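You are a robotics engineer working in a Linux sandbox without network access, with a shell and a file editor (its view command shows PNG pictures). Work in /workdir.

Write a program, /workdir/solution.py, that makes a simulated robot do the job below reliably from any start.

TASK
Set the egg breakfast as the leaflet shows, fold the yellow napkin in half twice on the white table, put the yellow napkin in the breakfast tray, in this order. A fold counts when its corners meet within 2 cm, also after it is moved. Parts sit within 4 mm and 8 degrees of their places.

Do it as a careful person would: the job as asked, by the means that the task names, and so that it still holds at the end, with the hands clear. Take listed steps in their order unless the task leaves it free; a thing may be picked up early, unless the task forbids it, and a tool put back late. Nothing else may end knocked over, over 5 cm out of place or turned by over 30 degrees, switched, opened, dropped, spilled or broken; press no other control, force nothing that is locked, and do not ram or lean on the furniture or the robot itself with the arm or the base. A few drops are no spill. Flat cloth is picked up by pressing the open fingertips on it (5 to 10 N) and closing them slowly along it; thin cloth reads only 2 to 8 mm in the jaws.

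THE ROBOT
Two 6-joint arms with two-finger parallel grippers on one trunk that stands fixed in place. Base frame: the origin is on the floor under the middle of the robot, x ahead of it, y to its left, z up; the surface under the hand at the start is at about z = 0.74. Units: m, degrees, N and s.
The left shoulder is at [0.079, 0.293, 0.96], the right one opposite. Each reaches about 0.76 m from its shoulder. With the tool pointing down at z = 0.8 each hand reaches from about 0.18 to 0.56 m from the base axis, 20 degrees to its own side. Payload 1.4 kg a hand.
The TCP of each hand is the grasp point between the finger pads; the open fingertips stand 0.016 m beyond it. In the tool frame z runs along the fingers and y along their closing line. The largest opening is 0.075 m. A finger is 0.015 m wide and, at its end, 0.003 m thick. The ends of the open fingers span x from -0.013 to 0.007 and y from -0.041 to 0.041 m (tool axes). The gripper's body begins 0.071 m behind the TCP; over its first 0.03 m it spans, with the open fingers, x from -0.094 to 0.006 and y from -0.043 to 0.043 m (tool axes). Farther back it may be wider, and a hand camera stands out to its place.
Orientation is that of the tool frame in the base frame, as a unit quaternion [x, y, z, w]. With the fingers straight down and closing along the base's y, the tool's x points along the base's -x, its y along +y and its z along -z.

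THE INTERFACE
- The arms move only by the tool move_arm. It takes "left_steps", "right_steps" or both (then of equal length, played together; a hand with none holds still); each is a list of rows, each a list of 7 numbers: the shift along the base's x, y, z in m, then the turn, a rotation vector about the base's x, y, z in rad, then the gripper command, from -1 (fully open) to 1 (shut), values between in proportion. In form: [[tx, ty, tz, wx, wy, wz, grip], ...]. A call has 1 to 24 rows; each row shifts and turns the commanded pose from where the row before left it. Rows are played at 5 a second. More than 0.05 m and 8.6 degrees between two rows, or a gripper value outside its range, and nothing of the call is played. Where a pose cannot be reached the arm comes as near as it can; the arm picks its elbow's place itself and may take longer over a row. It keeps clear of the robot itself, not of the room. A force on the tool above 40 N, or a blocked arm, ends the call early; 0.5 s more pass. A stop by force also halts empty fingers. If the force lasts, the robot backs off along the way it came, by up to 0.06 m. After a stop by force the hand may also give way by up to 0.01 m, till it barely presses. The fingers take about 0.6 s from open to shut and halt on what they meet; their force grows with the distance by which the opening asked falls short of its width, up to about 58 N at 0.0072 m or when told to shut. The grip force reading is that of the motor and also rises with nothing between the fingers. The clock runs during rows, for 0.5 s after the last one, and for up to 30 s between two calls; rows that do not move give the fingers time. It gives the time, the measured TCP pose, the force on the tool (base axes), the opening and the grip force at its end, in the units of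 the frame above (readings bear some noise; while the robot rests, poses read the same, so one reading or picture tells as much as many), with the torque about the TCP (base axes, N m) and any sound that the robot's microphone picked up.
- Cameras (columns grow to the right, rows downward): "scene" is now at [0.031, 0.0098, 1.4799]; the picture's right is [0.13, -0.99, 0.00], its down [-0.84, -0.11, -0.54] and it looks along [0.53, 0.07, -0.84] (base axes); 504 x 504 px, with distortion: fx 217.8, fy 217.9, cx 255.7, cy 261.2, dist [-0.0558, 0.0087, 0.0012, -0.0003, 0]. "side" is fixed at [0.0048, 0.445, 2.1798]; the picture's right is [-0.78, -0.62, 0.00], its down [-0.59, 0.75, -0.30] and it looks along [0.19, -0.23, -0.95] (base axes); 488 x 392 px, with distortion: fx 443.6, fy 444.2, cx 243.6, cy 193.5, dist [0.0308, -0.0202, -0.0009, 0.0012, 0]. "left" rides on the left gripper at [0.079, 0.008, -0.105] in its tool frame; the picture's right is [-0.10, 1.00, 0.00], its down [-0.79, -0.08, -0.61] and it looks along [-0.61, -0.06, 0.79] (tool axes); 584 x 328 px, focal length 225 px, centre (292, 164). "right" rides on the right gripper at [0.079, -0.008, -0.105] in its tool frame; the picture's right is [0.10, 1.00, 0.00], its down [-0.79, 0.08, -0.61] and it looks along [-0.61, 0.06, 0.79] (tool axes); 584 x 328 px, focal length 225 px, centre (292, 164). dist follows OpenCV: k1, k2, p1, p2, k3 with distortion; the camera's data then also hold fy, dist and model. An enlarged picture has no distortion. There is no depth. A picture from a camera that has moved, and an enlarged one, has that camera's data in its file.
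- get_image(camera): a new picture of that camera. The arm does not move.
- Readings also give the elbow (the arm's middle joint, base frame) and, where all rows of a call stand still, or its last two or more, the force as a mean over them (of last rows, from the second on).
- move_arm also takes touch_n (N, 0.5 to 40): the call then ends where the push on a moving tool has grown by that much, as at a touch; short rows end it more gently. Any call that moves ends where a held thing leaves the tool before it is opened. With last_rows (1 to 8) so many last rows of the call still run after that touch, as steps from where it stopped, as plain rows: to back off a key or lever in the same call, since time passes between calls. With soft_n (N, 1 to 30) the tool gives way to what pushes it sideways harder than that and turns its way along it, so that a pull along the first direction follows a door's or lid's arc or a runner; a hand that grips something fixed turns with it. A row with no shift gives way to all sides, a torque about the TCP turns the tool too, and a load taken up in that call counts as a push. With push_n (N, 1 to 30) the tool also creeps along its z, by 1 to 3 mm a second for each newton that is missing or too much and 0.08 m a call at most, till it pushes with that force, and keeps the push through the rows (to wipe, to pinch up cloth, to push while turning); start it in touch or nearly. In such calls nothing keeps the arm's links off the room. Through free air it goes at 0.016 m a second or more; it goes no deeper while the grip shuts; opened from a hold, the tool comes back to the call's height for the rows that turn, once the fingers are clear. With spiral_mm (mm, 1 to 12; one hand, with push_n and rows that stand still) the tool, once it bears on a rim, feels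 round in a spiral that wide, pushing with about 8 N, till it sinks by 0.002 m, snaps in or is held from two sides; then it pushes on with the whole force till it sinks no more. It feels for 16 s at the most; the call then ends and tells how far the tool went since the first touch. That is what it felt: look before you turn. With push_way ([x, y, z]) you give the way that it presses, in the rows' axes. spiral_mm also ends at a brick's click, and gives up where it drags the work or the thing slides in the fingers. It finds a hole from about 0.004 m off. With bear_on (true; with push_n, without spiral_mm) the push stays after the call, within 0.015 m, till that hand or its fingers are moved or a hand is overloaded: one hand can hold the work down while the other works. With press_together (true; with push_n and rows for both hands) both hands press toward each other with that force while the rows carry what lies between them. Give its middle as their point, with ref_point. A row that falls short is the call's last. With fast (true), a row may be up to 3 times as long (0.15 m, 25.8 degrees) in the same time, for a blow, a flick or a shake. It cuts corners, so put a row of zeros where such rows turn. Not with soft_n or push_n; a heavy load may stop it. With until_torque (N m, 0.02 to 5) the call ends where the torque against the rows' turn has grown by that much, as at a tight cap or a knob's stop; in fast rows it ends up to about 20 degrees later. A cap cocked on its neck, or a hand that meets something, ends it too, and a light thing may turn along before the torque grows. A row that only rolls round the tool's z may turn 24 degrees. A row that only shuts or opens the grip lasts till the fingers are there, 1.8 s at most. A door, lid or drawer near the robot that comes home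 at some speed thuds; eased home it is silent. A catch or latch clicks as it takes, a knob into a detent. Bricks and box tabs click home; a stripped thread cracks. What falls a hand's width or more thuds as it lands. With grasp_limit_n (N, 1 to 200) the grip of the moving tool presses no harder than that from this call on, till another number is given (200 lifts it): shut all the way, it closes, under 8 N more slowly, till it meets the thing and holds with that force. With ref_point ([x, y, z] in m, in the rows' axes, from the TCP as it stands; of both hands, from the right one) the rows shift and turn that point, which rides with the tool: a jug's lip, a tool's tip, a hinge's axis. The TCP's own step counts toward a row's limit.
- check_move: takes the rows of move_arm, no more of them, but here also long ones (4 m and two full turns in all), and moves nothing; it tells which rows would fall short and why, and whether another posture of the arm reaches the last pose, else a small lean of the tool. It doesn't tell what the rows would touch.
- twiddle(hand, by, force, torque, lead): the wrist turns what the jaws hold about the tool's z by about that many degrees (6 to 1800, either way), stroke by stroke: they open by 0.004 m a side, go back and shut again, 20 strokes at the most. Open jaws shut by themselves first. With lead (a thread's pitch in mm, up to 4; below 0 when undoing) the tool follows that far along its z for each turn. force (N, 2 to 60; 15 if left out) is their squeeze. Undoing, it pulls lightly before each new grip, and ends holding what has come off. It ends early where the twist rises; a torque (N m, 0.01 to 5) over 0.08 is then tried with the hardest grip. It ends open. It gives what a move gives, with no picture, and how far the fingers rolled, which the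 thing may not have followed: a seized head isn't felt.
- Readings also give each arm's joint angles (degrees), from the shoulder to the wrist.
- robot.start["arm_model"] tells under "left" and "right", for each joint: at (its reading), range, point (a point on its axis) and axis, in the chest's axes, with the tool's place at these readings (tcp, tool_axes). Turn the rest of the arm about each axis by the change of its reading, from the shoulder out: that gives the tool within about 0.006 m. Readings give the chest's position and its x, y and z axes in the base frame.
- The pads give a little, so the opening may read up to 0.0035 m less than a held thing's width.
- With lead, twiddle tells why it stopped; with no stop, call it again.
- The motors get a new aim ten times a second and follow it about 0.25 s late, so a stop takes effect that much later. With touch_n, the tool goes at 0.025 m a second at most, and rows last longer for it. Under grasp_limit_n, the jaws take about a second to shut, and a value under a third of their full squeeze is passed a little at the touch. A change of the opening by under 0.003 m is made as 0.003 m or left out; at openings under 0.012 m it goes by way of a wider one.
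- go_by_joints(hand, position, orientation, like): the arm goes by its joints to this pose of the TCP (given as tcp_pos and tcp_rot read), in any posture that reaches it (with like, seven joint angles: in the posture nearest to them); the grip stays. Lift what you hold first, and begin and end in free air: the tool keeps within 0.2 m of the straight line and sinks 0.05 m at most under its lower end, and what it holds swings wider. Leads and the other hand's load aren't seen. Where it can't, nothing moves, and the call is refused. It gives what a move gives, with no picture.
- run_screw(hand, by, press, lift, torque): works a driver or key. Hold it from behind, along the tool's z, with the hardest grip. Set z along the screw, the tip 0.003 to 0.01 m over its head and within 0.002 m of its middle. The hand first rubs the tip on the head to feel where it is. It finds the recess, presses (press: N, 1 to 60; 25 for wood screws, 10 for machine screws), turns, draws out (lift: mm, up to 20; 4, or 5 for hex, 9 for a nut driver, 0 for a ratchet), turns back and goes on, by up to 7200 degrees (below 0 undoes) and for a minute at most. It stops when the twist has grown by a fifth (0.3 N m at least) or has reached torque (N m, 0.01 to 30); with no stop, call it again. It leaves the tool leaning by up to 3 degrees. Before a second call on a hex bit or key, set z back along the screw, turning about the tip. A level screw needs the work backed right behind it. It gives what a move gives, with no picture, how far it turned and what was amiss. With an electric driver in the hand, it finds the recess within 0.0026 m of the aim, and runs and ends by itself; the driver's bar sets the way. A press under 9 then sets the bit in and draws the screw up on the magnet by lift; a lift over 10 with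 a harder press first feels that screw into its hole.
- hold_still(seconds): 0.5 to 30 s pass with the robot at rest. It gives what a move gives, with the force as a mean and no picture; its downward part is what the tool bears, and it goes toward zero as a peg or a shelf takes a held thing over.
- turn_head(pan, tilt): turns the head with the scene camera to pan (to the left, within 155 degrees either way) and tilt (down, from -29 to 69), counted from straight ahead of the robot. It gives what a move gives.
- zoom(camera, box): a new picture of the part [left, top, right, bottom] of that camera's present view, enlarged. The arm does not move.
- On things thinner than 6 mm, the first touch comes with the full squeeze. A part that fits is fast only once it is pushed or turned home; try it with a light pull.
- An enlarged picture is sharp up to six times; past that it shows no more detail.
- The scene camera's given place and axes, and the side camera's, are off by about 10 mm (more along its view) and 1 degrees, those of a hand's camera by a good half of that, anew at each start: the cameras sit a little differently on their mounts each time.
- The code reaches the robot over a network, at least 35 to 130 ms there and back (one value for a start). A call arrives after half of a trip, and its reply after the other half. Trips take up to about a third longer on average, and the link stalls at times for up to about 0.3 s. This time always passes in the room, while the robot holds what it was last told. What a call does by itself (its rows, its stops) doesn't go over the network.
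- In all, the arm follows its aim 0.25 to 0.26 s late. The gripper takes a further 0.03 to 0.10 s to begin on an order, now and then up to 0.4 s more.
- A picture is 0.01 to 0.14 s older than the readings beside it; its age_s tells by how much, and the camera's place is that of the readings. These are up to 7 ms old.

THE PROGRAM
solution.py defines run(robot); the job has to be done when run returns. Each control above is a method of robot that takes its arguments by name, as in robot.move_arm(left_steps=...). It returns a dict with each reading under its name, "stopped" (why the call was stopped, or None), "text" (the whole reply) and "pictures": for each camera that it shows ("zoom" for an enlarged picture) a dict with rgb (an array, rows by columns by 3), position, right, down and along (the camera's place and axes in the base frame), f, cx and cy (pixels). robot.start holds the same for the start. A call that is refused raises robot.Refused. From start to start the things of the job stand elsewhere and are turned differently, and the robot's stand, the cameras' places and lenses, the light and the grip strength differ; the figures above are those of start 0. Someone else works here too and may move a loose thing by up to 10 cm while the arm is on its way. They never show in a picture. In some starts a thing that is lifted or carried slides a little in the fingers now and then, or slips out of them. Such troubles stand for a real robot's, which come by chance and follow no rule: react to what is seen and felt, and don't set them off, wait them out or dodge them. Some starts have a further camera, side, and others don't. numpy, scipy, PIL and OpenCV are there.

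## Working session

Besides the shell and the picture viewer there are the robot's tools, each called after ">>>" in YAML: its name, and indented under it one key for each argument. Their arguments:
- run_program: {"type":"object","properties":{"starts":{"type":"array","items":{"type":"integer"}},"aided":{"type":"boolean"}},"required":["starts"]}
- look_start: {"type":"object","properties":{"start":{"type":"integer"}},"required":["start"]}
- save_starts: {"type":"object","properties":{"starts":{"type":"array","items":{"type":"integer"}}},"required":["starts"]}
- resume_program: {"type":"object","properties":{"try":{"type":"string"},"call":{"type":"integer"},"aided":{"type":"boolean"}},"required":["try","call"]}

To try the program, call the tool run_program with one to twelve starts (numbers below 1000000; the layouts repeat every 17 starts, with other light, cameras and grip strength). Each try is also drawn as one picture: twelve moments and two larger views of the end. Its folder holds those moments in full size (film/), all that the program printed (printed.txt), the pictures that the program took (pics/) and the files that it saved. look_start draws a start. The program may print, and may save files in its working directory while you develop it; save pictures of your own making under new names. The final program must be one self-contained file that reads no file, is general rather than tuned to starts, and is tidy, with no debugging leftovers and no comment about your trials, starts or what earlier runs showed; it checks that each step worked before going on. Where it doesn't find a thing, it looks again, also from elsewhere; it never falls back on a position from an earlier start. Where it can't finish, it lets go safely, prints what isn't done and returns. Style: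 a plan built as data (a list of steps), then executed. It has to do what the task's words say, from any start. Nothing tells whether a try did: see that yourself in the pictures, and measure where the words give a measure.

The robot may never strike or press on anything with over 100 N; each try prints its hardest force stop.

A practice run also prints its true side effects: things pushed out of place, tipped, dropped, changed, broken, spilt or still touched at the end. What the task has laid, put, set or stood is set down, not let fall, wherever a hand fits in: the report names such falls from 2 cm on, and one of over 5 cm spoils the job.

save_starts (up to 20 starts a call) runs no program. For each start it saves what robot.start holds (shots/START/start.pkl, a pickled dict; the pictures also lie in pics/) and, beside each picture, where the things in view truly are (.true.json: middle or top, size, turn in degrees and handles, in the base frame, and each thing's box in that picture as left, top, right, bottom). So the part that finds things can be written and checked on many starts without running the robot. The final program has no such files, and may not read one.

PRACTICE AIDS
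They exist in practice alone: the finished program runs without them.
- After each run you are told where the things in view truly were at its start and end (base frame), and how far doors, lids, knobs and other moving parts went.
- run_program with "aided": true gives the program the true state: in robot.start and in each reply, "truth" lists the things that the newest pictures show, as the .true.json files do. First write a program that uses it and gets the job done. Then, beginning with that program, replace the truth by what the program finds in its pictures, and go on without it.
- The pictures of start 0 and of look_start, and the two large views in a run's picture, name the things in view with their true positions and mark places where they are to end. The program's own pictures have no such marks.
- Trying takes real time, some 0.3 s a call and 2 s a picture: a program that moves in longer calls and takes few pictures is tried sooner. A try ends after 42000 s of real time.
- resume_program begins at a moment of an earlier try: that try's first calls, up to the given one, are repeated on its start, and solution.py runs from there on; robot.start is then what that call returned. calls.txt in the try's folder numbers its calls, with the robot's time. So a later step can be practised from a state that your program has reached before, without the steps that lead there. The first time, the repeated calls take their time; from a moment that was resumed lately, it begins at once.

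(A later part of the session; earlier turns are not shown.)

```bash
cd /workdir && cat src/p8*.py
```

```text
# ---------------------------------------------------------------- setting the parts

class Part(Thing):
    """A thing to be set, with the grip force that it bears and its seat.

    It is `placed` while it rests in the seat, and `sits` if it does so properly.  `home` is a flat spot that it has left.
    """

    def __init__(self, name, shape, squeeze, seat):
        super().__init__(shape, None)
        self.name, self.squeeze, self.seat = name, squeeze, seat
        self.doubt, self.home, self.placed, self.sits, self.mistakes = None, None, False, False, []


class Seat:
    """A place in the tray's frame, which covers a part up to the height `hidden`, and the route into it.

    Each stage of a route has its number of rows, the part's lean towards the robot (degrees), how far the part stays
    back and above the seat (mm), the pull towards the robot and the push down (N).  The soft arm cannot hit a snug
    ring or a slot, so the part's edge is dipped in and drawn against the near wall.
    """
    RING = [(0, 8, 6, 13, 0, 0), (4, 8, 6, 2, 0, 0), (3, 8, 0, 2, 0, 0.5), (2, 8, 0, 2, 1.8, 0.5), (6, 0, 0, 0, 1.8, 0.5),
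            (2, 0, 0, 0, 1.8, 1.5)]
    BOWL = [(0, 0, 0, 11, 0, 0), (5, 0, 0, 0, 0, 0), (2, 0, 0, 0, 0, 2)]
    SLOT = [(0, 0, 3.5, 12, 0, 0), (4, 0, 3.5, 2, 0, 0), (2, 0, 3.5, 0, 0, 1.5), (4, 0, -1.5, 0, 0.5, 2), (2, 0, 0, 0, 0, 2)]

    def __init__(self, T, route, hidden=-1.0):
        self.pose, self.route, self.hidden = T, route, hidden


def hover(T):
    """The pose from which the hand looks at a thing, and goes straight to its grip at T."""
    return shifted(T, 25 * MM * Z - 35 * MM * T[:3, 2])


def tilts_by(angles, ways=6):
    """Rotation vectors that tip a thing by some angles to all sides, and the one that doesn't."""
    return np.array([0 * X] + [angle * DEG * level(2 * np.pi * k / ways) for angle in angles for k in range(ways)])


def apparent(shift, ray):
    """The length of a shift, with its part along a camera's ray counting less, as that is seen less well."""
    return norm(shift - 0.6 * (shift @ unit(ray)) * unit(ray))


class Setter:
    """Finds the parts, and sets them in the tray with the right hand."""

    def __init__(self, cell, parts):
        self.cell, self.body, self.belief, self.arm = cell, cell.body, cell.belief, cell.body.right
        self.parts, self.views = parts, []
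        self.origin = self.anchor = None
        cell.things += parts

    # ---- seeing from afar

    def veil(self, picture, behind=None):
        """Rules out what the parts cover: all of them, or those that are nearer than one and not under it."""
        for part in self.parts:
            if part.pose is not None and part is not behind:
                if behind is None or (norm(part.middle - picture.eye) < norm(behind.middle - picture.eye) and
                                      norm(part.middle[:2] - behind.middle[:2]) > 0.015):
                    picture.block(part.surface, 1.5 * MM * picture.scale(part.middle))

    def survey(self):
        """Brings the tray's and the loose parts' poses up to date, and looks farther afield for those not found."""
        cell, belief = self.cell, self.belief
        self.withdraw()
        cell.park(*self.body.arms)
        tray = cell.tray_picture(belief.tray)
        self.veil(tray)
        belief.loosen_tray(3 * MM)
        if not belief.see_tray(None, [tray], 12 * MM):
            cell.find_tray()
            tray = cell.tray_picture(belief.tray)
        tray.blocked[:], self.views = 0, []
        for part in self.parts:
            part.pose, part.placed = belief.tray @ part.seat.pose if part.sits else None, part.sits
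        for pictures in self.outlooks(tray):
            self.views += pictures
            if self.search(pictures):
                break

    def outlooks(self, tray):
        """Sets of pictures: the tray and the place to its right, the rest of the table, then views from the hand."""
        x, y = self.belief.tray[:2, 3]
        yield [tray, self.belief.look(None, box(x - 0.19, x + 0.2, y - 0.53, y - 0.11, TABLE, TABLE + 0.05))]
        yield [self.belief.look(None, box(0.2, 0.75, y + side, y + side + 0.45)) for side in (-0.85, -0.3, 0.08)]
        for turn in (-25, 0, 30):
            R = pointing(turn * DEG, 35 * DEG)
            self.cell.travel({self.arm: pose(self.arm.base * [1, 1, 0] + 0.42 * level(turn * DEG) + (SAFE + 0.06) * Z, R)})
            yield [self.belief.look(self.arm)]

    def view_of(self, part):
        """The picture from afar that shows a part best."""
        return max(self.views, key=lambda p: p.shows(p.project(part.surface)).mean() ** 4 * p.scale(part.middle))

    def search(self, pictures):
        """Looks all over the pictures for the parts that are lost, clearest first.  Tells whether all are found."""
        lost, finds = [part for part in self.parts if part.pose is None], []
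        nearest = self.belief.tray[0, 3] - TRAY.HALF[1] - 0.06
        for picture in pictures:
            white = self.cell.white if picture is self.views[0] else picture.white()
            for shape in {part.shape for part in lost}:
                alike = [part for part in lost if part.shape is shape]
                fits = [appraise(picture, white, shape, self.belief.tray @ part.seat.pose, spread(3 * MM, 8 * DEG)) for part in alike]
                for fit in fits + scan(picture, white, shape, nearest):
                    middle = apply(fit.pose, shape.middle)
                    mistakes = sum(norm(middle - place) < 0.025 for part in alike for place in part.mistakes)
                    finds.append((fit.score * 0.7 ** mistakes, middle, fit.pose, alike))
        for score, middle, T, alike in sorted(finds, key=first, reverse=True):
            part = next((part for part in alike if part.pose is None), None)
            if part and score > 0.28 and all(other.pose is None or other.distance(middle) > 4 * MM for other in self.parts):
                part.pose, part.doubt = T, None
        return all(part.pose is not None for part in lost)

    # ---- seeing from the hand

    def close_up(self, points, margin):
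        """An enlarged picture from the hand that holds the points with a margin."""
        return self.belief.look(self.arm, lattice(points[::5], box(*[-margin, margin] * 3)))

    def inspect(self, part):
        """Finds a part that was seen from afar again, in the stance that both cameras bear out."""
        picture, scene, shape, middle = self.close_up(part.surface, 22 * MM), self.view_of(part), part.shape, part.middle
        self.veil(picture, part)
        guesses = [part.pose] + [held_at(middle, T[:3, :3], shape.middle) for T in shape.stances() if shape is not SPOON]
        afar = [Fit(shape, [scene], T, resting_doubt(shape, T, 5 * MM), 4 * MM, middle) for T in guesses]
        afar = afar[:2] + sorted(afar[2:], key=lambda fit: -fit.support)[:4 if isinstance(shape, Egg) else 2]
        wide = spread(np.array([8, 8, 5]) * MM, 0.5 * DEG)
        near = [seek(picture, shape, fit.pose, fit.covariance + wide, middle, 26 * MM) for fit in afar]
        scores = [0.5 * a.support + b.support - (a.strain + b.strain) / 300 + 0.06 * (b.pose[2, 2] > 0.9) for a, b in zip(afar, near)]
        fit = near[int(np.argmax(scores))]
        if fit.support < 0.35 or fit.count < 25:
            part.mistakes.append(middle)
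            raise Trouble(f'the {part.name} is not where it was seen')
        part.pose, part.doubt = fit.pose, fit.covariance

    def follow(self, part):
        """Fits a resting part anew, after the hand has moved."""
        shape = Sunk(part.shape, part.seat.hidden) if part.placed else part.shape
        picture = self.close_up(part.surface, 14 * MM)
        self.veil(picture, part)
        across = unit(np.cross(part.middle - picture.eye, Z))
        ways = across, unit(np.cross(across, part.middle - picture.eye))
        fit = likelier(lambda reach: seek(picture, shape, part.pose, part.doubt + spread(reach / 2, 0.4 * DEG),
                                          part.middle, reach, ways), 5 * MM, 16 * MM)
        if fit.support < 0.3:
            raise Trouble(f'the {part.name} is not where it should be')
        part.pose, part.doubt = fit.pose, fit.covariance

    def seat_view(self, part):
        """A close-up of a part and its seat's surroundings, and the correction that the tray gives to its pose."""
        floor = box(-0.022, 0.022, -0.022, 0.022) + self.site(part) * [1, 1, 0]
        whole, picture = self.belief.look(self.arm), self.close_up(np.vstack([part.surface, floor.repeat(5, 0)]), 12 * MM)
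        self.veil(picture, part)
        before, blocked = picture.pose, picture.blocked.copy()
        self.veil(picture)
        self.veil(whole)
        for within in (10 * MM, 30 * MM):
            if self.belief.see_tray(self.arm, [whole, picture], within):
                picture.blocked = blocked
                return picture, picture.pose @ inv(before)
            self.belief.loosen_tray(5 * MM)
        raise Trouble('the tray is not where it was')

    def sight(self, part, hidden=-1.0):
        """Sees how the part lies in the fingers, and where that puts it over the tray.  Returns the camera's ray."""
        arm, shape = self.arm, Sunk(part.shape, hidden)
        if not self.holds(part):
            raise Trouble(f'the {part.name} has slipped out')
        tool, part.pose = arm.pose, arm.pose @ arm.load.pose
        picture, correction = self.seat_view(part)
        tool = correction @ tool
        pad, axis = apply(tool, 9 * MM * Z), tool[:3, 1]
        across = unit(np.cross(axis, pad - picture.eye))
        frame = np.c_[across, axis, np.cross(across, axis)]

        def fitted(slid):
            doubt = spread(np.array([1.5, 0.6, 1]) * MM, 0.6 * DEG, frame)
            if not slid:
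                return Fit(shape, [picture], tool @ self.anchor, doubt, 4 * MM, pad)
            doubt = doubt + spread(np.array([3, 0, 1]) * MM, np.array([1, 7, 1]) * DEG, frame) + spread(7 * MM * Z, 0)
            return seek(picture, shape, tool @ self.anchor, doubt, pad, 16 * MM, frame.T[::2], np.arange(-2, 3)[:, None] * 12 * DEG * axis)

        fit = likelier(fitted, False, True)
        if fit.support < 0.2:
            raise Trouble(f'the {part.name} does not show in the fingers')
        arm.load.pose, part.pose = inv(tool) @ fit.pose, fit.pose
        if norm(fit.x * [1, 1, 1, 0.04, 0.04, 0.04]) > 3.5 * MM:
            self.anchor = arm.load.pose
        return part.middle - picture.eye

    def check(self, part, aim):
        """Sees how a part has come to rest in its seat that was let go at an aim, a pose in the tray's frame."""
        part.pose, shape, seat = self.belief.tray @ aim, part.shape, part.seat
        picture, _ = self.seat_view(part)
        T, pivot, turns = self.belief.tray @ aim, shape.middle, tilts_by([])
        doubt = spread(np.array([3, 3, 1]) * MM, np.array([5, 2, 5]) * DEG, T)
        if seat.route is Seat.BOWL:
            doubt, pivot, turns = spread(0.6 * MM, 10 * DEG), shape.BALL, tilts_by([10, 22])
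        elif seat.route is Seat.RING:
            doubt, turns = spread(2 * MM, 4 * DEG), tilts_by([11])
        fit = seek(picture, Sunk(shape, seat.hidden), T, doubt, apply(T, pivot), 3 * np.sqrt(doubt[0, 0]), turns=turns)
        if fit.support < 0.3:
            raise Trouble(f'the {part.name} has not stayed where it was put')
        goal = self.belief.tray @ seat.pose
        part.pose, part.doubt, part.placed = fit.pose, fit.covariance, True
        part.sits = (apparent(part.middle - apply(goal, shape.middle), part.middle - picture.eye) < 2.8 * MM and
                     norm(shape.miss(part.pose, goal)[1]) < 5.5 * DEG)

    def holds(self, part):
        return -5 * MM < self.arm.gap - part.shape.width < 3 * MM

    # ---- planning

    def site(self, part):
        return (self.belief.tray @ part.seat.pose)[:3, 3]

    def opening(self, part):
        return part.shape.width + 14 * MM

    def staged(self, part, place, stage):
        """The motion that takes a part from a place to a stage of its route there, and the force at that stage."""
        _, lean, back, height, pull, push = stage
        way = unit((self.arm.base - place) * [1, 1, 0])
        x = np.r_[(height * Z - back * way) * MM, lean * DEG * np.cross(Z, way)]
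        return nudge(x, place + 0.4 * part.shape.width * way), pull * way - push * Z

    def rating(self, part, U, place, seating, bound=np.inf):
        """The cost of the tool's pose U for a part at a place, where it may be about to be seated."""
        arm = self.arm
        if U[2, 2] > -0.3 or arm.margin(U) < 1.5 * DEG:
            return np.inf
        poses = [U, hover(U)] + ([self.staged(part, place, part.seat.route[1])[0] @ U] if seating else [])
        margin, q = min(map(arm.margin, poses + [shifted(U, 0.03 * Z)])), arm.inverse(U)
        cost = (max(0, 12 * DEG - margin) / (4 * DEG)) ** 2 + (max(0, 22 * MM - arm.slack(U)) / (5 * MM)) ** 2
        cost += (q[4] / (40 * DEG)) ** 2 + (q[5] / (70 * DEG)) ** 2
        if margin < 1.5 * DEG or cost > bound:
            return np.inf
        without = [part] + [other for other in self.parts if other.shape is CUP and other.sits and norm(other.middle[:2] - place[:2]) < 0.022]
        room = min([self.cell.clearance(arm, P, self.opening(part), without, part.shape is SPOON, loaded=False)
                    for P in poses + [blend(U, poses[1], 0.3)]] + [arm.guard(P) - 5 * MM for P in poses])
        return cost + (max(0, 9 * MM - room) / (2.5 * MM)) ** 2 + 20 * max(0, -room / MM) if room > -4 * MM else np.inf

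    def reach(self, part, hold, turns, seating):
        """The cost and the best pose of the tool that has this hold on a part in one of some poses."""
        best = np.inf, None
        for T, cost in turns:
            if cost < best[0]:
                cost += self.rating(part, T @ hold, T[:3, 3], seating, best[0] - cost)
                best = min(best, (cost, T @ hold), key=first)
        return best

    def seatings(self, part):
        return part.shape.turns(self.belief.tray @ part.seat.pose, part.seat.route is not Seat.RING)

    def ways(self, part, turns, seating=False, only=None):
        """For each hold, what reach gives, with the hold's own cost shared between picking and placing."""
        ways = []
        for k, (hold, own) in enumerate(part.shape.holds()):
            cost, U = self.reach(part, hold, turns, seating) if only is None or only[k][1] is not None else (np.inf, None)
            ways.append((cost + own / 2, U, seating))
        return ways

    def stops(self, part):
        """Poses in which a part can be left for a while on a free, flat spot: upright ones first."""
        base, shape = self.arm.base, part.shape
        bed = lattice([-0.045 * X, 0.045 * X], [-0.04 * Y, 0.04 * Y]) + TRAY.BED
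        spots = [spot for spot in [*apply(self.belief.tray, bed), *(other.home for other in self.parts if other.home is not None)]
                 if all(other is part or other.pose is None or other.distance(spot + 0.02 * Z) > 0.04 for other in self.parts)]
        spots = sorted(spots, key=lambda spot: abs(norm((spot - base)[:2]) - 0.35))[:3]
        upright = [pose(spot) for spot in spots if shape in (CUP, SALT, PEPPER)]
        return upright + [shifted(shape.lying(heading(spot - base) + turn * DEG), spot) for turn in (0, -50, 50, -95, 95) for spot in spots]

    def plan(self, part, direct):
        """The tool's poses for picking and placing a part, and whether that is in its seat.

        A part that can't be brought to its seat in one grip is first put down elsewhere, turned a better way.
        """
        def cheapest(picks, ends):
            return min(((a[0] + b[0], a[1]) + b[1:] for a, b in zip(picks, ends)), key=first)

        picks, ends = self.ways(part, part.shape.turns(part.pose, False)), direct
        for stop in self.stops(part):
            if cheapest(picks, ends)[0] < 45:
                break
            later = 15 + cheapest(self.ways(part, part.shape.turns(stop, False), only=ends), ends)[0]
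            if later < cheapest(picks, ends)[0]:
                places = self.ways(part, part.shape.turns(stop, True))
                ends = [min(end, (cost + later, U, False), key=first) for end, (cost, U, _) in zip(ends, places)]
        if cheapest(picks, ends)[0] == np.inf:
            raise Trouble(f'there is no way to grip the {part.name}')
        return cheapest(picks, ends)[1:]

    # ---- doing

    def pick(self, part):
        """Takes a part, and returns the tool's pose for placing it and whether that is in its seat."""
        arm, body, direct = self.arm, self.body, self.ways(part, self.seatings(part), True)
        grip, *end = self.plan(part, direct)
        for k in range(3):
            above = hover(grip)
            if norm(arm.target[:3, 3] - above[:3, 3]) > 0.025 or norm(rotvec(above @ inv(arm.target))) > 25 * DEG:
                self.withdraw()
                self.cell.travel({arm: self.raised(above, 0.03)}, {arm: self.opening(part)})
                body.move({arm: arm.line(above, 0.09)}, rest=1)
            elif k:
                break
            (self.inspect if part.doubt is None else self.follow)(part)
            grip, *end = self.plan(part, direct)
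        spot = apply(inv(grip) @ part.pose, part.shape.waist)
        path = arm.line(hover(grip), 0.08) + arm.line(blend(grip, hover(grip), 0.2), 0.07, hover(grip))
        body.move({arm: path}, {arm: [self.opening(part)]}, rest=1)
        for k in range(4):
            self.follow(part)
            grip = held_at(apply(part.pose, part.shape.waist), self.square(part, grip), spot)
            if k == 3 or norm(grip[:3, 3] - arm.pose[:3, 3]) < (1.3 + 0.7 * k) * MM:
                break
            body.adjust(arm, grip, free=part.shape is not SPOON)
        held, self.origin = inv(arm.pose) @ part.pose, (arm.pose, part.surface[:, 2].min())
        body.grip(arm, 0, 2, grasp_limit_n=part.squeeze)
        if not self.holds(part):
            raise Trouble(f'the {part.name} is not in the fingers')
        self.anchor = shifted(held, -apply(held, part.shape.waist)[1] * Y)
        if part.home is None and part.seat.route is Seat.RING and part.pose[2, 2] > 0.9:
            part.home = part.pose[:3, 3]
        arm.load, part.placed = Thing(part.shape, self.anchor), False
        return end

    def square(self, part, T):
        """The tool's rotation, corrected so that the closing line lies across the part's axis."""
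        axis = part.pose[:3, 0 if part.shape is SPOON else 2]
        return rot(between(T[:3, 1], unit(T[:3, 1] - (T[:3, 1] @ axis) * axis))) @ T[:3, :3]

    def raised(self, T, by):
        """A pose that much higher, drawn back as far as it takes to stay in reach."""
        back = unit((self.arm.base - T[:3, 3]) * [1, 1, 0])
        options = [shifted(T, by * Z + step * back) for step in np.arange(0, 0.05, 0.01)]
        return next((U for U in options if self.arm.margin(U) > 2 * DEG), T)

    def withdraw(self):
        """Lifts the hand clear of the things if it is down among them."""
        arm = self.arm
        if arm.target[2, 3] < SAFE - 0.03:
            self.body.move({arm: arm.line(self.raised(arm.target, SAFE - 0.02 - arm.target[2, 3]), 0.1)})

    def carry(self, part, T):
        """Carries the part to the tool pose T, no higher than it takes to pass all else."""
        arm, routes = self.arm, []
        for height in (0.04, 0.06, 0.085, 0.11):
            lifts = [max(TABLE + height - apply(U, arm.load.surface)[:, 2].min(), least)
                     for U, least in ((arm.target, 0.025), (T, 0.008))]
            start, end = self.raised(arm.target, lifts[0]), self.raised(T, lifts[1])
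            swing = arm.sweep(end, 0.14, start=start)
            room = min(min(self.cell.clearance(arm, U, part.shape.width, [part]), arm.guard(U)) for U in swing)
            routes.append((min(room, 12 * MM), arm.line(start, 0.07) + swing + arm.line(T, 0.08, end)))
            if room > 12 * MM:
                break
        self.body.move({arm: max(routes, key=first)[1]}, rest=1)

    def seated(self, part, aim):
        """The tool's pose that takes the part from where it was just seen to an aim."""
        shift, turn = part.shape.miss(part.pose, self.belief.tray @ aim)
        return nudge(np.r_[shift, turn], apply(part.pose, part.shape.waist * (part.shape is SPOON))) @ self.arm.pose

    def bring(self, part, T):
        """Carries the part over its seat, where the tool is to have the pose T, and returns the part's aim."""
        axis = (inv(self.belief.tray) @ T @ self.arm.load.pose)[:3, 2]
        self.carry(part, shifted(self.staged(part, self.site(part), part.seat.route[0])[0] @ T, 11 * MM * Z))
        self.sight(part)
        tipped = part.seat.route is Seat.BOWL and axis[2] < np.cos(9 * DEG)
        return part.seat.pose @ nudge(np.r_[0, 0, 0, tipped * between(Z, axis)], Egg.BALL)

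    def insert(self, part, aim, bias):
        """Lines the part up while the hand's camera watches it and the seat, then takes it along the seat's route."""
        arm, route = self.arm, part.seat.route
        start, _ = self.staged(part, self.site(part), route[0])
        for k in range(4):
            self.body.adjust(arm, start @ self.seated(part, aim))
            self.sight(part)
            miss = motion(start @ self.seated(part, aim) @ inv(arm.pose), part.pose[:3, 3])
            if norm(miss[:3] * [1, 1, 0.5]) < (2.8 + 0.5 * k) * MM and norm(miss[3:]) < 3 * DEG:
                break
        home, path, pushes, arm.goal = shifted(self.seated(part, aim), bias), [arm.pose], [np.zeros(3)], arm.q
        for stage in route[1:]:
            (offset, push), shares = self.staged(part, self.site(part), stage), np.arange(1, stage[0] + 1) / stage[0]
            path += [blend(path[-1], offset @ home, share) for share in shares]
            pushes += [pushes[-1] + share * (push - pushes[-1]) for share in shares]
        self.body.move({arm: path[1:]}, pushes=pushes[1:], free=False)
        self.belief.loosen_tray(1.5 * MM)

    def place(self, part, T):
        """Puts the part in its seat, lets go and looks at the result."""
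        arm, aim, bias = self.arm, self.bring(part, T), np.zeros(3)
        if self.rating(part, self.seated(part, aim), self.site(part), True) == np.inf:
            _, T = self.reach(part, inv(arm.load.pose), self.seatings(part), True)
            if T is None:
                raise Trouble(f'the {part.name} lies badly in the fingers')
            aim = self.bring(part, T)
        for k in range(4):
            self.insert(part, aim, bias)
            ray = self.sight(part, part.seat.hidden)
            miss, _ = part.shape.miss(part.pose, self.belief.tray @ aim)
            if apparent(miss, ray) < (1.6 + 0.5 * k if part.seat.route is Seat.BOWL else 2.6 + 0.2 * k) * MM:
                self.let_go()
                return self.check(part, aim)
            bias = bias + 0.6 * np.clip(miss, -3 * MM, 3 * MM) - 0.5 * MM * Z
            self.body.adjust(arm, shifted(arm.pose, 20 * MM * Z), free=False)
            self.sight(part)
        raise Trouble(f'the {part.name} does not go into its place')

    def lay(self, part, T):
        """Puts the part down on a flat spot, with the tool at T."""
        self.carry(part, shifted(T, 12 * MM * Z))
        self.body.adjust(self.arm, T, speed=0.02, free=False)
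        self.let_go()
        part.pose = None

    def let_go(self):
        """Eases off the arm, opens the fingers and draws back."""
        arm = self.arm
        arm.goal, arm.way = arm.q, np.zeros(6)
        self.body.move({arm: [arm.pose] * 4}, {arm: np.linspace(arm.gap, arm.gap + 11 * MM, 5)[[0, 1, 2, 4]]}, free=False)
        arm.load, arm.goal = None, arm.q
        up = shifted(arm.pose, 0.012 * Z)
        away = hover(arm.pose) if arm.margin(hover(arm.pose)) > 0 else self.raised(up, 0.02)
        self.body.move({arm: arm.line(up, 0.04) + arm.line(away, 0.07, up)}, rest=1, free=False)

    def give_up(self, part):
        """Frees the hand after a trouble: what it still holds is put back where it was taken."""
        with suppress(Trouble):
            if self.arm.load and self.holds(part):
                T, floor = self.origin
                self.lay(part, shifted(T, (floor - apply(T, self.arm.load.surface)[:, 2].min()) * Z))
        if self.arm.opening == 0:
            self.let_go()
        part.pose, part.placed, part.sits = None, False, False

    def attempt(self, part):
        """Brings a part one grip nearer to its seat."""
        if part.pose is None:
            self.survey()
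        if part.pose is None:
            raise Trouble(f'the {part.name} is not to be seen')
        T, seating = self.pick(part)
        (self.place if seating else self.lay)(part, T)

    def set(self, part):
        """Brings a part into its seat, whatever way it lies."""
        for _ in range(9):
            try:
                self.attempt(part)
            except Trouble:
                self.give_up(part)
            if part.sits:
                return
        raise Trouble(f'the {part.name} is not in its place')
```

```bash
cd /workdir && cat src/p2_vision.py src/p5_belief.py
```

```text
# ---------------------------------------------------------------- pictures and outline fitting

class Picture:
    """An undistorted picture.  Its channels are log brightness, log red/blue and log red/green."""

    def __init__(self, data):
        self.rgb = data['rgb']
        self.size = np.array(self.rgb.shape[1::-1])
        self.pose = self.placed(data)
        self.f, self.centre = data['f'], np.array([data['cx'], data['cy']]) - 0.5
        log = np.log(cv2.GaussianBlur(self.rgb.astype(np.float32), (0, 0), 0.7) + 12)
        self.channels = np.dstack([log.mean(2), log[..., 0] - log[..., 2], log[..., 0] - log[..., 1]])
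        self.blocked, self.blurred = np.zeros(self.rgb.shape[:2], np.uint8), {}

    @staticmethod
    def placed(data):
        """The camera's pose as the robot gives it."""
        axes = np.array([data['right'], data['down'], data['along']]).T
        return pose(data['position'], Rotation.from_matrix(axes).as_matrix())

    @property
    def eye(self):
        return self.pose[:3, 3]

    def depth(self, points):
        return (points - self.eye) @ self.pose[:3, 2]

    def project(self, points):
        C = (points - self.eye) @ self.pose[:3, :3]
        return C[..., :2] / np.maximum(C[..., 2:], 1e-3) * self.f + self.centre

    def onto(self, pixels, z):
        """Where the pixels' rays meet the level plane at height z."""
        flat = (np.asarray(pixels, float) - self.centre) / self.f
        rays = flat @ self.pose[:3, :2].T + self.pose[:3, 2]
        return self.eye + rays * ((z - self.eye[2]) / rays[..., 2:])

    def scale(self, point):
        """Pixels to the metre at a point."""
        return self.f / max(float(self.depth(point)), 0.08)

    def slopes(self, blur):
        """The steps of the channels to the right and downwards, at a scale of so many pixels."""
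        blur = 0.8 * 1.4 ** round(np.log(max(blur / 0.8, 1)) / np.log(1.4))
        if blur not in self.blurred:
            smooth = cv2.GaussianBlur(self.channels, (0, 0), np.sqrt(blur ** 2 - 0.49))
            self.blurred[blur] = [np.gradient(smooth, axis=axis) * np.float32(blur / 0.8) for axis in (1, 0)]
        return self.blurred[blur]

    def white(self):
        """The channels of the white table, which is most of what is bright at its height."""
        pixels = self.project(lattice(np.arange(0.3, 0.66, 0.01)[:, None] * X + TABLE * Z,
                                      np.arange(-0.7, 0.3, 0.01)[:, None] * Y))
        values = sample(self.channels, pixels[None, self.shows(pixels)])[0]
        values = values[values[:, 1] <= np.percentile(values[:, 1], 20) + 0.3]
        return np.median(values[values[:, 0] >= np.median(values[:, 0])], axis=0)

    def shows(self, pixels, border=3):
        inside = ((pixels > border) & (pixels < self.size - 1 - border)).all(-1)
        at = np.clip(pixels, 0, self.size - 1).astype(int)
        return inside & (self.blocked[at[..., 1], at[..., 0]] == 0)

    def block(self, points, grow=2):
        """Rules out the part of the picture that a convex body covers."""
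        points = points[self.depth(points) > 0.01]
        if len(points) > 2:
            hull = cv2.convexHull(np.clip(self.project(points), -3e4, 3e4).astype(np.int32))
            cv2.fillConvexPoly(self.blocked, hull, 1)
            cv2.polylines(self.blocked, [hull], True, 1, 2 * int(grow) + 1)


def sample(image, pixels):
    pixels = pixels.astype(np.float32)
    return cv2.remap(image, pixels[..., 0], pixels[..., 1], cv2.INTER_LINEAR, borderMode=cv2.BORDER_REPLICATE)


# Edges run so that the body is on their left as the camera sees it.  An edge detector gets the steps
# of the channels across an edge, from the body outwards, and tells how much each looks like its edge.

def any_edge(step):
    return (step[..., 0] / 0.035) ** 2 + (step[..., 1] / 0.03) ** 2


def lit_edge(step):
    return (np.minimum(step[..., 0], -0.3 * step[..., 0]) / 0.03) ** 2


def dark_edge(step):
    return (np.maximum(step[..., 0], 0) / 0.08) ** 2


def gated(step, colour_change):
    """Edges count as far as the colour changes across them in the expected way."""
    return np.clip(5 * uniform_filter1d(colour_change, 5, axis=-1), 0, 1) ** 2 * any_edge(step)


def wood_edge(step):
    return gated(step, (0.17 * step[..., 1] - step[..., 2]) / 0.11)


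def blue_edge(step):
    return gated(step, step[..., 1] / 0.3)


def golden_edge(step):
    return gated(step, -np.minimum(step[..., 0], step[..., 1]) / 0.3)


# A tint is a pixel's channels less those of the white table.

def redness(tint):
    return tint[..., 2] - 0.17 * tint[..., 1]


def is_blue(tint):
    return tint[..., 1] < -0.2


def is_brown(tint):
    return (tint[..., 1] > 0.35) & (redness(tint) > 0.14)


def is_golden(tint):
    return (tint[..., 1] > 0.25) & (np.abs(redness(tint) - 0.07) < 0.06)


def is_wood(tint):
    return (tint[..., 1] > 0.3) & (redness(tint) > 0.05)


def is_dark(tint):
    return (np.abs(tint[..., 1] - 0.15) < 0.45) & (tint[..., 0] < -0.9)


def is_pale(tint):
    return (np.abs(tint[..., 1] - 0.08) < 0.18) & (tint[..., 0] > -0.7)


def is_ivory(tint):
    return (np.abs(tint[..., 1] - 0.1) < 0.12) & (tint[..., 0] > -0.65)


class Edges:
    """Model edges laid over one picture, with the edge strength found along each one's normal."""

    def __init__(self, picture, T, edges, detector, reach):
        points = apply(T, edges[:, :3])
        pixels = picture.project(points)
        seen = picture.shows(pixels) & (picture.depth(points) > 0.02)
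        self.picture, self.points, self.pixels = picture, points[seen], pixels[seen]
        self.count = int(seen.sum())
        if self.count:
            step = 10 * (picture.project(self.points + 0.1 * edges[seen, 3:] @ T[:3, :3].T) - self.pixels)
            along, self.share = unit(step), np.minimum(np.linalg.norm(step, axis=1) / 5, 1)
            self.normal = np.c_[-along[:, 1], along[:, 0]]
            stops = np.arange(-reach - 0.5, reach + 1)
            across = self.pixels[:, None] + stops[:, None] * self.normal[:, None]
            values = sum(sample(picture.channels, across + k * along[:, None]) for k in (-1.5, 0, 1.5)) / 3
            self.offsets = stops[1:] - 0.5
            self.strength = detector(np.diff(values, axis=1)) * picture.shows(across[:, 1:], 1)

    def pull(self, x, pivot, width):
        """Normal equations that draw the edges, moved by x, to the picture's edges nearby."""
        picture, points = self.picture, apply(nudge(x, pivot), self.points)
        pixels = picture.project(points)
        offset = ((pixels - self.pixels) * self.normal).sum(1)
        weights = self.strength * np.exp(-0.5 * ((self.offsets - offset[:, None]) / width) ** 2)
        total = weights.sum(1)
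        miss = weights @ self.offsets / (total + 1e-12) - offset
        trust = self.share * total / (total + 1) / (1 + (2 * miss / width) ** 2)
        inward = -((pixels - picture.centre) * self.normal).sum(1)
        gradient = np.c_[picture.f * self.normal, inward] @ picture.pose[:3, :3].T / picture.depth(points)[:, None]
        J = np.c_[gradient, np.cross(points - pivot - x[:3], gradient)]
        return J.T @ (J * trust[:, None]), J.T @ (trust * miss), trust.sum()


class Fit:
    """A shape's pose, refined from T by its edges in some pictures.

    The covariance is that of a motion about the pivot.  The search starts from the motion x, `within` so many
    metres of the model's edges.  support is the share of the visible model edges that the pictures bear out.
    """

    def __init__(self, shape, pictures, T, covariance, within, pivot=None, x=np.zeros(6)):
        self.pivot = T[:3, 3] if pivot is None else pivot
        prior = np.linalg.inv(covariance)
        self.information, self.support, self.count = np.zeros((6, 6)), 0.0, 0
        scales = [p.scale(T[:3, 3]) for p in pictures]
        width = within / 2
        while True:
            widths = [max(width * scale, 1.2) for scale in scales]
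            now = nudge(x, self.pivot) @ T
            sets = [(Edges(p, now, edges, detector, int(2.5 * w + 2)), w) for p, w in zip(pictures, widths)
                    for edges, detector in shape.edges(apply(inv(now), p.eye), p.f)]
            sets = [(edges, w) for edges, w in sets if edges.count]
            if not sets:
                break
            start, pivot_now = x.copy(), self.pivot + x[:3]
            for _ in range(5):
                pulls = [(edges.pull(x - start, pivot_now, w), 1 / w ** 2) for edges, w in sets]
                self.information = sum(p[0] * weight for p, weight in pulls)
                drive = sum(p[1] * weight for p, weight in pulls)
                x = x + np.linalg.solve(self.information + prior, drive - prior @ x)
            self.count = sum(edges.share.sum() for edges, _ in sets)
            self.support = sum(p[2] for p, _ in pulls) / self.count
            if max(widths) <= 1.2:
                break
            width /= 2
        self.x, self.pose = x, nudge(x, self.pivot) @ T
        self.covariance = np.linalg.inv(self.information + prior)
        self.strain = float(x @ prior @ x)


def match(picture, shape, T, shifts, grain, sides=1):
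    """How far a picture bears out a shape's outline at T, for each of some shifts that lie a grain apart.

    The outline is divided into `sides` by its direction, and the weakest of them count most.
    """
    right, down = picture.slopes(0.55 * grain * picture.scale(T[:3, 3]))
    score, seen, whole = np.zeros((len(shifts), sides)), np.zeros((len(shifts), sides)), np.full(sides, 1e-9)
    for edges, detector in shape.edges(apply(inv(T), picture.eye), picture.f):
        edges = edges[::1 + len(edges) // 48]
        if len(edges):
            points = apply(T, edges[:, :3])
            step = picture.project(points + edges[:, 3:] @ T[:3, :3].T) - picture.project(points)
            side = (np.arctan2(step[:, 1], step[:, 0]) / (2 * np.pi) * sides % sides).astype(int) % sides
            weight = np.linalg.norm(step, axis=1)[:, None] * np.eye(sides)[side]
            cos, sin = unit(step).T[..., None].astype(np.float32)
            pixels = picture.project(points + shifts[:, None])
            dx, dy, shown = sample(right, pixels), sample(down, pixels), picture.shows(pixels)
            across, along = detector(cos * dy - sin * dx), any_edge(cos * dx + sin * dy)
            score += (shown * across / (across + 6 * along + 0.5)) @ weight
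            seen, whole = seen + shown @ weight, whole + weight.sum(0)
    shares = np.sqrt(whole) / np.sqrt(whole).sum()
    return 1 / (1 / (score / np.maximum(seen, (0.6 if sides == 1 else 0.9) * whole) + 0.1) @ shares) - 0.1


def seek(picture, shape, T, doubt, pivot, reach, ways=(X, Y), turns=np.zeros((1, 3))):
    """Fits a shape from the best of some poses round T: turned about the pivot, and shifted by up to the reach."""
    grain = max(reach / 8, 1.5 / picture.scale(pivot))
    steps = np.arange(-int(reach / grain), int(reach / grain) + 1)[:, None] * grain
    shifts, starts, scores = lattice(steps * ways[0], steps * ways[1]), [], []
    for turn in turns:
        motions = np.c_[shifts, np.tile(turn, (len(shifts), 1))]
        strain = (motions @ np.linalg.inv(doubt) * motions).sum(1)
        scores.append(match(picture, shape, nudge(np.r_[0, 0, 0, turn], pivot) @ T, shifts, grain) - strain / 300)
        starts.append(motions)
    return Fit(shape, [picture], T, doubt, 2 * grain, pivot, np.vstack(starts)[np.argmax(scores)])


def likelier(fitted, usual, unusual):
    """The fit for the usual case, unless it is poor and the fit for the unusual one is clearly better."""
    fit = fitted(usual)
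    if fit.support > 0.78:
        return fit
    other = fitted(unusual)
    return other if other.support > fit.support + 0.1 else fit

# ---------------------------------------------------------------- calibration

class Belief:
    """A Kalman filter over the tray's pose and the errors of the cameras' mounts and of the arms."""
    SCENE, TRAY = slice(0, 6), slice(6, 9)
    JOINTS, MOUNT = {'left': slice(9, 24), 'right': slice(30, 45)}, {'left': slice(24, 30), 'right': slice(45, 51)}

    def __init__(self, body):
        self.body = body
        joints, sag = np.radians([0.6, 0.5, 0.6, 2.5, 1.6, 3]), np.radians([0.3, 0.3, 0.3])
        base, mount = np.r_[[12 * MM] * 3, [0.4 * DEG] * 3], np.r_[3 * MM, 3 * MM, 6 * MM, [0.35 * DEG] * 3]
        scene = np.r_[7 * MM, 7 * MM, 15 * MM, [0.8 * DEG] * 3]
        self.P = np.diag(np.r_[scene, np.zeros(3), np.tile(np.r_[joints, sag, base, mount], 2)] ** 2)
        self.x = np.zeros(len(self.P))
        for arm in body.arms:
            self.x[self.JOINTS[arm.side]][6:9] = np.radians([0.35, 0, 0.45])
            middle = pose([0.4, 0.3 * arm.sign, 0.85], pointing(0))
            self.pin(arm, arm.inverse(middle), lambda T: T[:3, 3] - middle[:3, 3], 2.5 * MM)

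    def pin(self, arm, q, miss, noise):
        """Learns that miss, a function of the tool's true pose at the motor angles q, is about zero."""
        def value(x):
            return np.atleast_1d(miss(arm.true(q, x[self.JOINTS[arm.side]])))

        H = np.array([value(self.x + step) - value(self.x) for step in 1e-5 * np.eye(len(self.x))]).T / 1e-5
        self.update(H, H @ self.P @ H.T + noise ** 2 * np.eye(len(H)), -value(self.x), 0)

    def update(self, H, before, change, after):
        """Takes in that the quantities H @ x, with a covariance `before`, have changed and now have another."""
        gain = self.P @ H.T @ np.linalg.inv(before)
        self.x += gain @ change
        self.P -= gain @ (before - after) @ gain.T
        for arm in self.body.arms:
            arm.errors = self.x[self.JOINTS[arm.side]].copy()

    @property
    def tray(self):
        return self.tray_at(self.x)

    def tray_at(self, x):
        east, north, turn = x[self.TRAY]
        return pose([east, north, TABLE], rot(turn * Z))

    def put_tray(self, T, shift=8 * MM, turn=3 * DEG):
        """Forgets where the tray was, and takes T as the new guess."""
        self.x[self.TRAY] = T[0, 3], T[1, 3], heading(T[:, 0])
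        self.P[self.TRAY], self.P[:, self.TRAY] = 0, 0
        self.P[self.TRAY, self.TRAY] = np.diag([shift, shift, turn]) ** 2

    def loosen_tray(self, by):
        """Allows for the tray having been nudged."""
        self.P[self.TRAY, self.TRAY] += np.diag([by, by, by / 0.2]) ** 2

    def mount(self, arm, x):
        return arm.mount @ nudge(x[self.MOUNT[arm.side]], np.zeros(3))

    def camera(self, arm, x):
        """The true pose of an arm's camera or, with no arm, of the scene camera."""
        if arm is None:
            return Picture.placed(self.body.lenses['scene']) @ nudge(x[self.SCENE], np.zeros(3))
        return arm.true(arm.q, x[self.JOINTS[arm.side]]) @ self.mount(arm, x)

    def look(self, arm=None, around=None):
        """A picture with its true pose: the whole view, or one enlarged to hold the points `around`."""
        name = arm.side if arm else 'scene'
        lens, camera = self.body.lenses[name], self.camera(arm, self.x)
        picture = self.body.picture(name, None if around is None else frame(lens, apply(inv(camera), around)))
        picture.pose = camera
        if arm:
            fingers = Fingers(arm.gap)
            for part in fingers.both(fingers.HULL) + fingers.both(fingers.ROOT):
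                picture.block(apply(arm.pose, part), 4 * picture.f / lens['f'])
        return picture

    def observe(self, pictures, shape, relative, slack, within, pivot=None, least=0.3):
        """Fits a shape whose pose in the camera's frame is relative(x), and learns from a good fit."""
        camera = pictures[0].pose
        T = camera @ relative(self.x)
        pivot = T[:3, 3] if pivot is None else pivot
        steps = 1e-5 * np.eye(len(self.x))
        H = np.array([motion(camera @ relative(self.x + step) @ inv(T), pivot) for step in steps]).T / 1e-5
        S = H @ self.P @ H.T + slack
        fit = Fit(shape, pictures, T, S, within, pivot)
        if fit.support < least or fit.count < 20 or fit.strain > 60:
            return None
        self.update(H, S, fit.x, np.linalg.inv(fit.information / 4 + np.linalg.inv(S)))
        return fit

    def see_tray(self, arm, pictures, within):
        """Learns from pictures of the tray, and corrects their poses by it."""
        slack = spread(1.8 * MM, 0.3 * DEG) if arm else spread(0.6 * MM, 0.15 * DEG)
        fit = self.observe(pictures, TRAY, lambda x: inv(self.camera(arm, x)) @ self.tray_at(x), slack, within)
        if fit:
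            for picture in pictures:
                picture.pose = self.tray @ inv(fit.pose) @ picture.pose
        return fit

    def see_fingers(self, arm, picture):
        """Learns from the fingers' outline how the hand's camera is mounted."""
        blocked, picture.blocked = picture.blocked, np.zeros_like(picture.blocked)
        fit = self.observe([picture], Fingers(arm.gap), lambda x: inv(self.mount(arm, x)),
                           spread(0.3 * MM, 0.1 * DEG), 8 * MM)
        picture.pose, picture.blocked = self.camera(arm, self.x), blocked
        return fit


def frame(lens, points):
    """The box of a camera's picture, in its own proportions, that holds points of the camera's frame."""
    size = np.array(lens['rgb'].shape[1::-1], float)
    pixels = points[:, :2] / np.maximum(points[:, 2:], 0.02) * lens['f'] + [lens['cx'], lens['cy']]
    low, high = np.clip(pixels.min(0), 0, size), np.clip(pixels.max(0), 0, size)
    half = size * max(((high - low) / size).max(), 1 / 6) / 2
    middle = np.clip((low + high) / 2, half, size - half)
    return np.r_[middle - half, middle + half]
```

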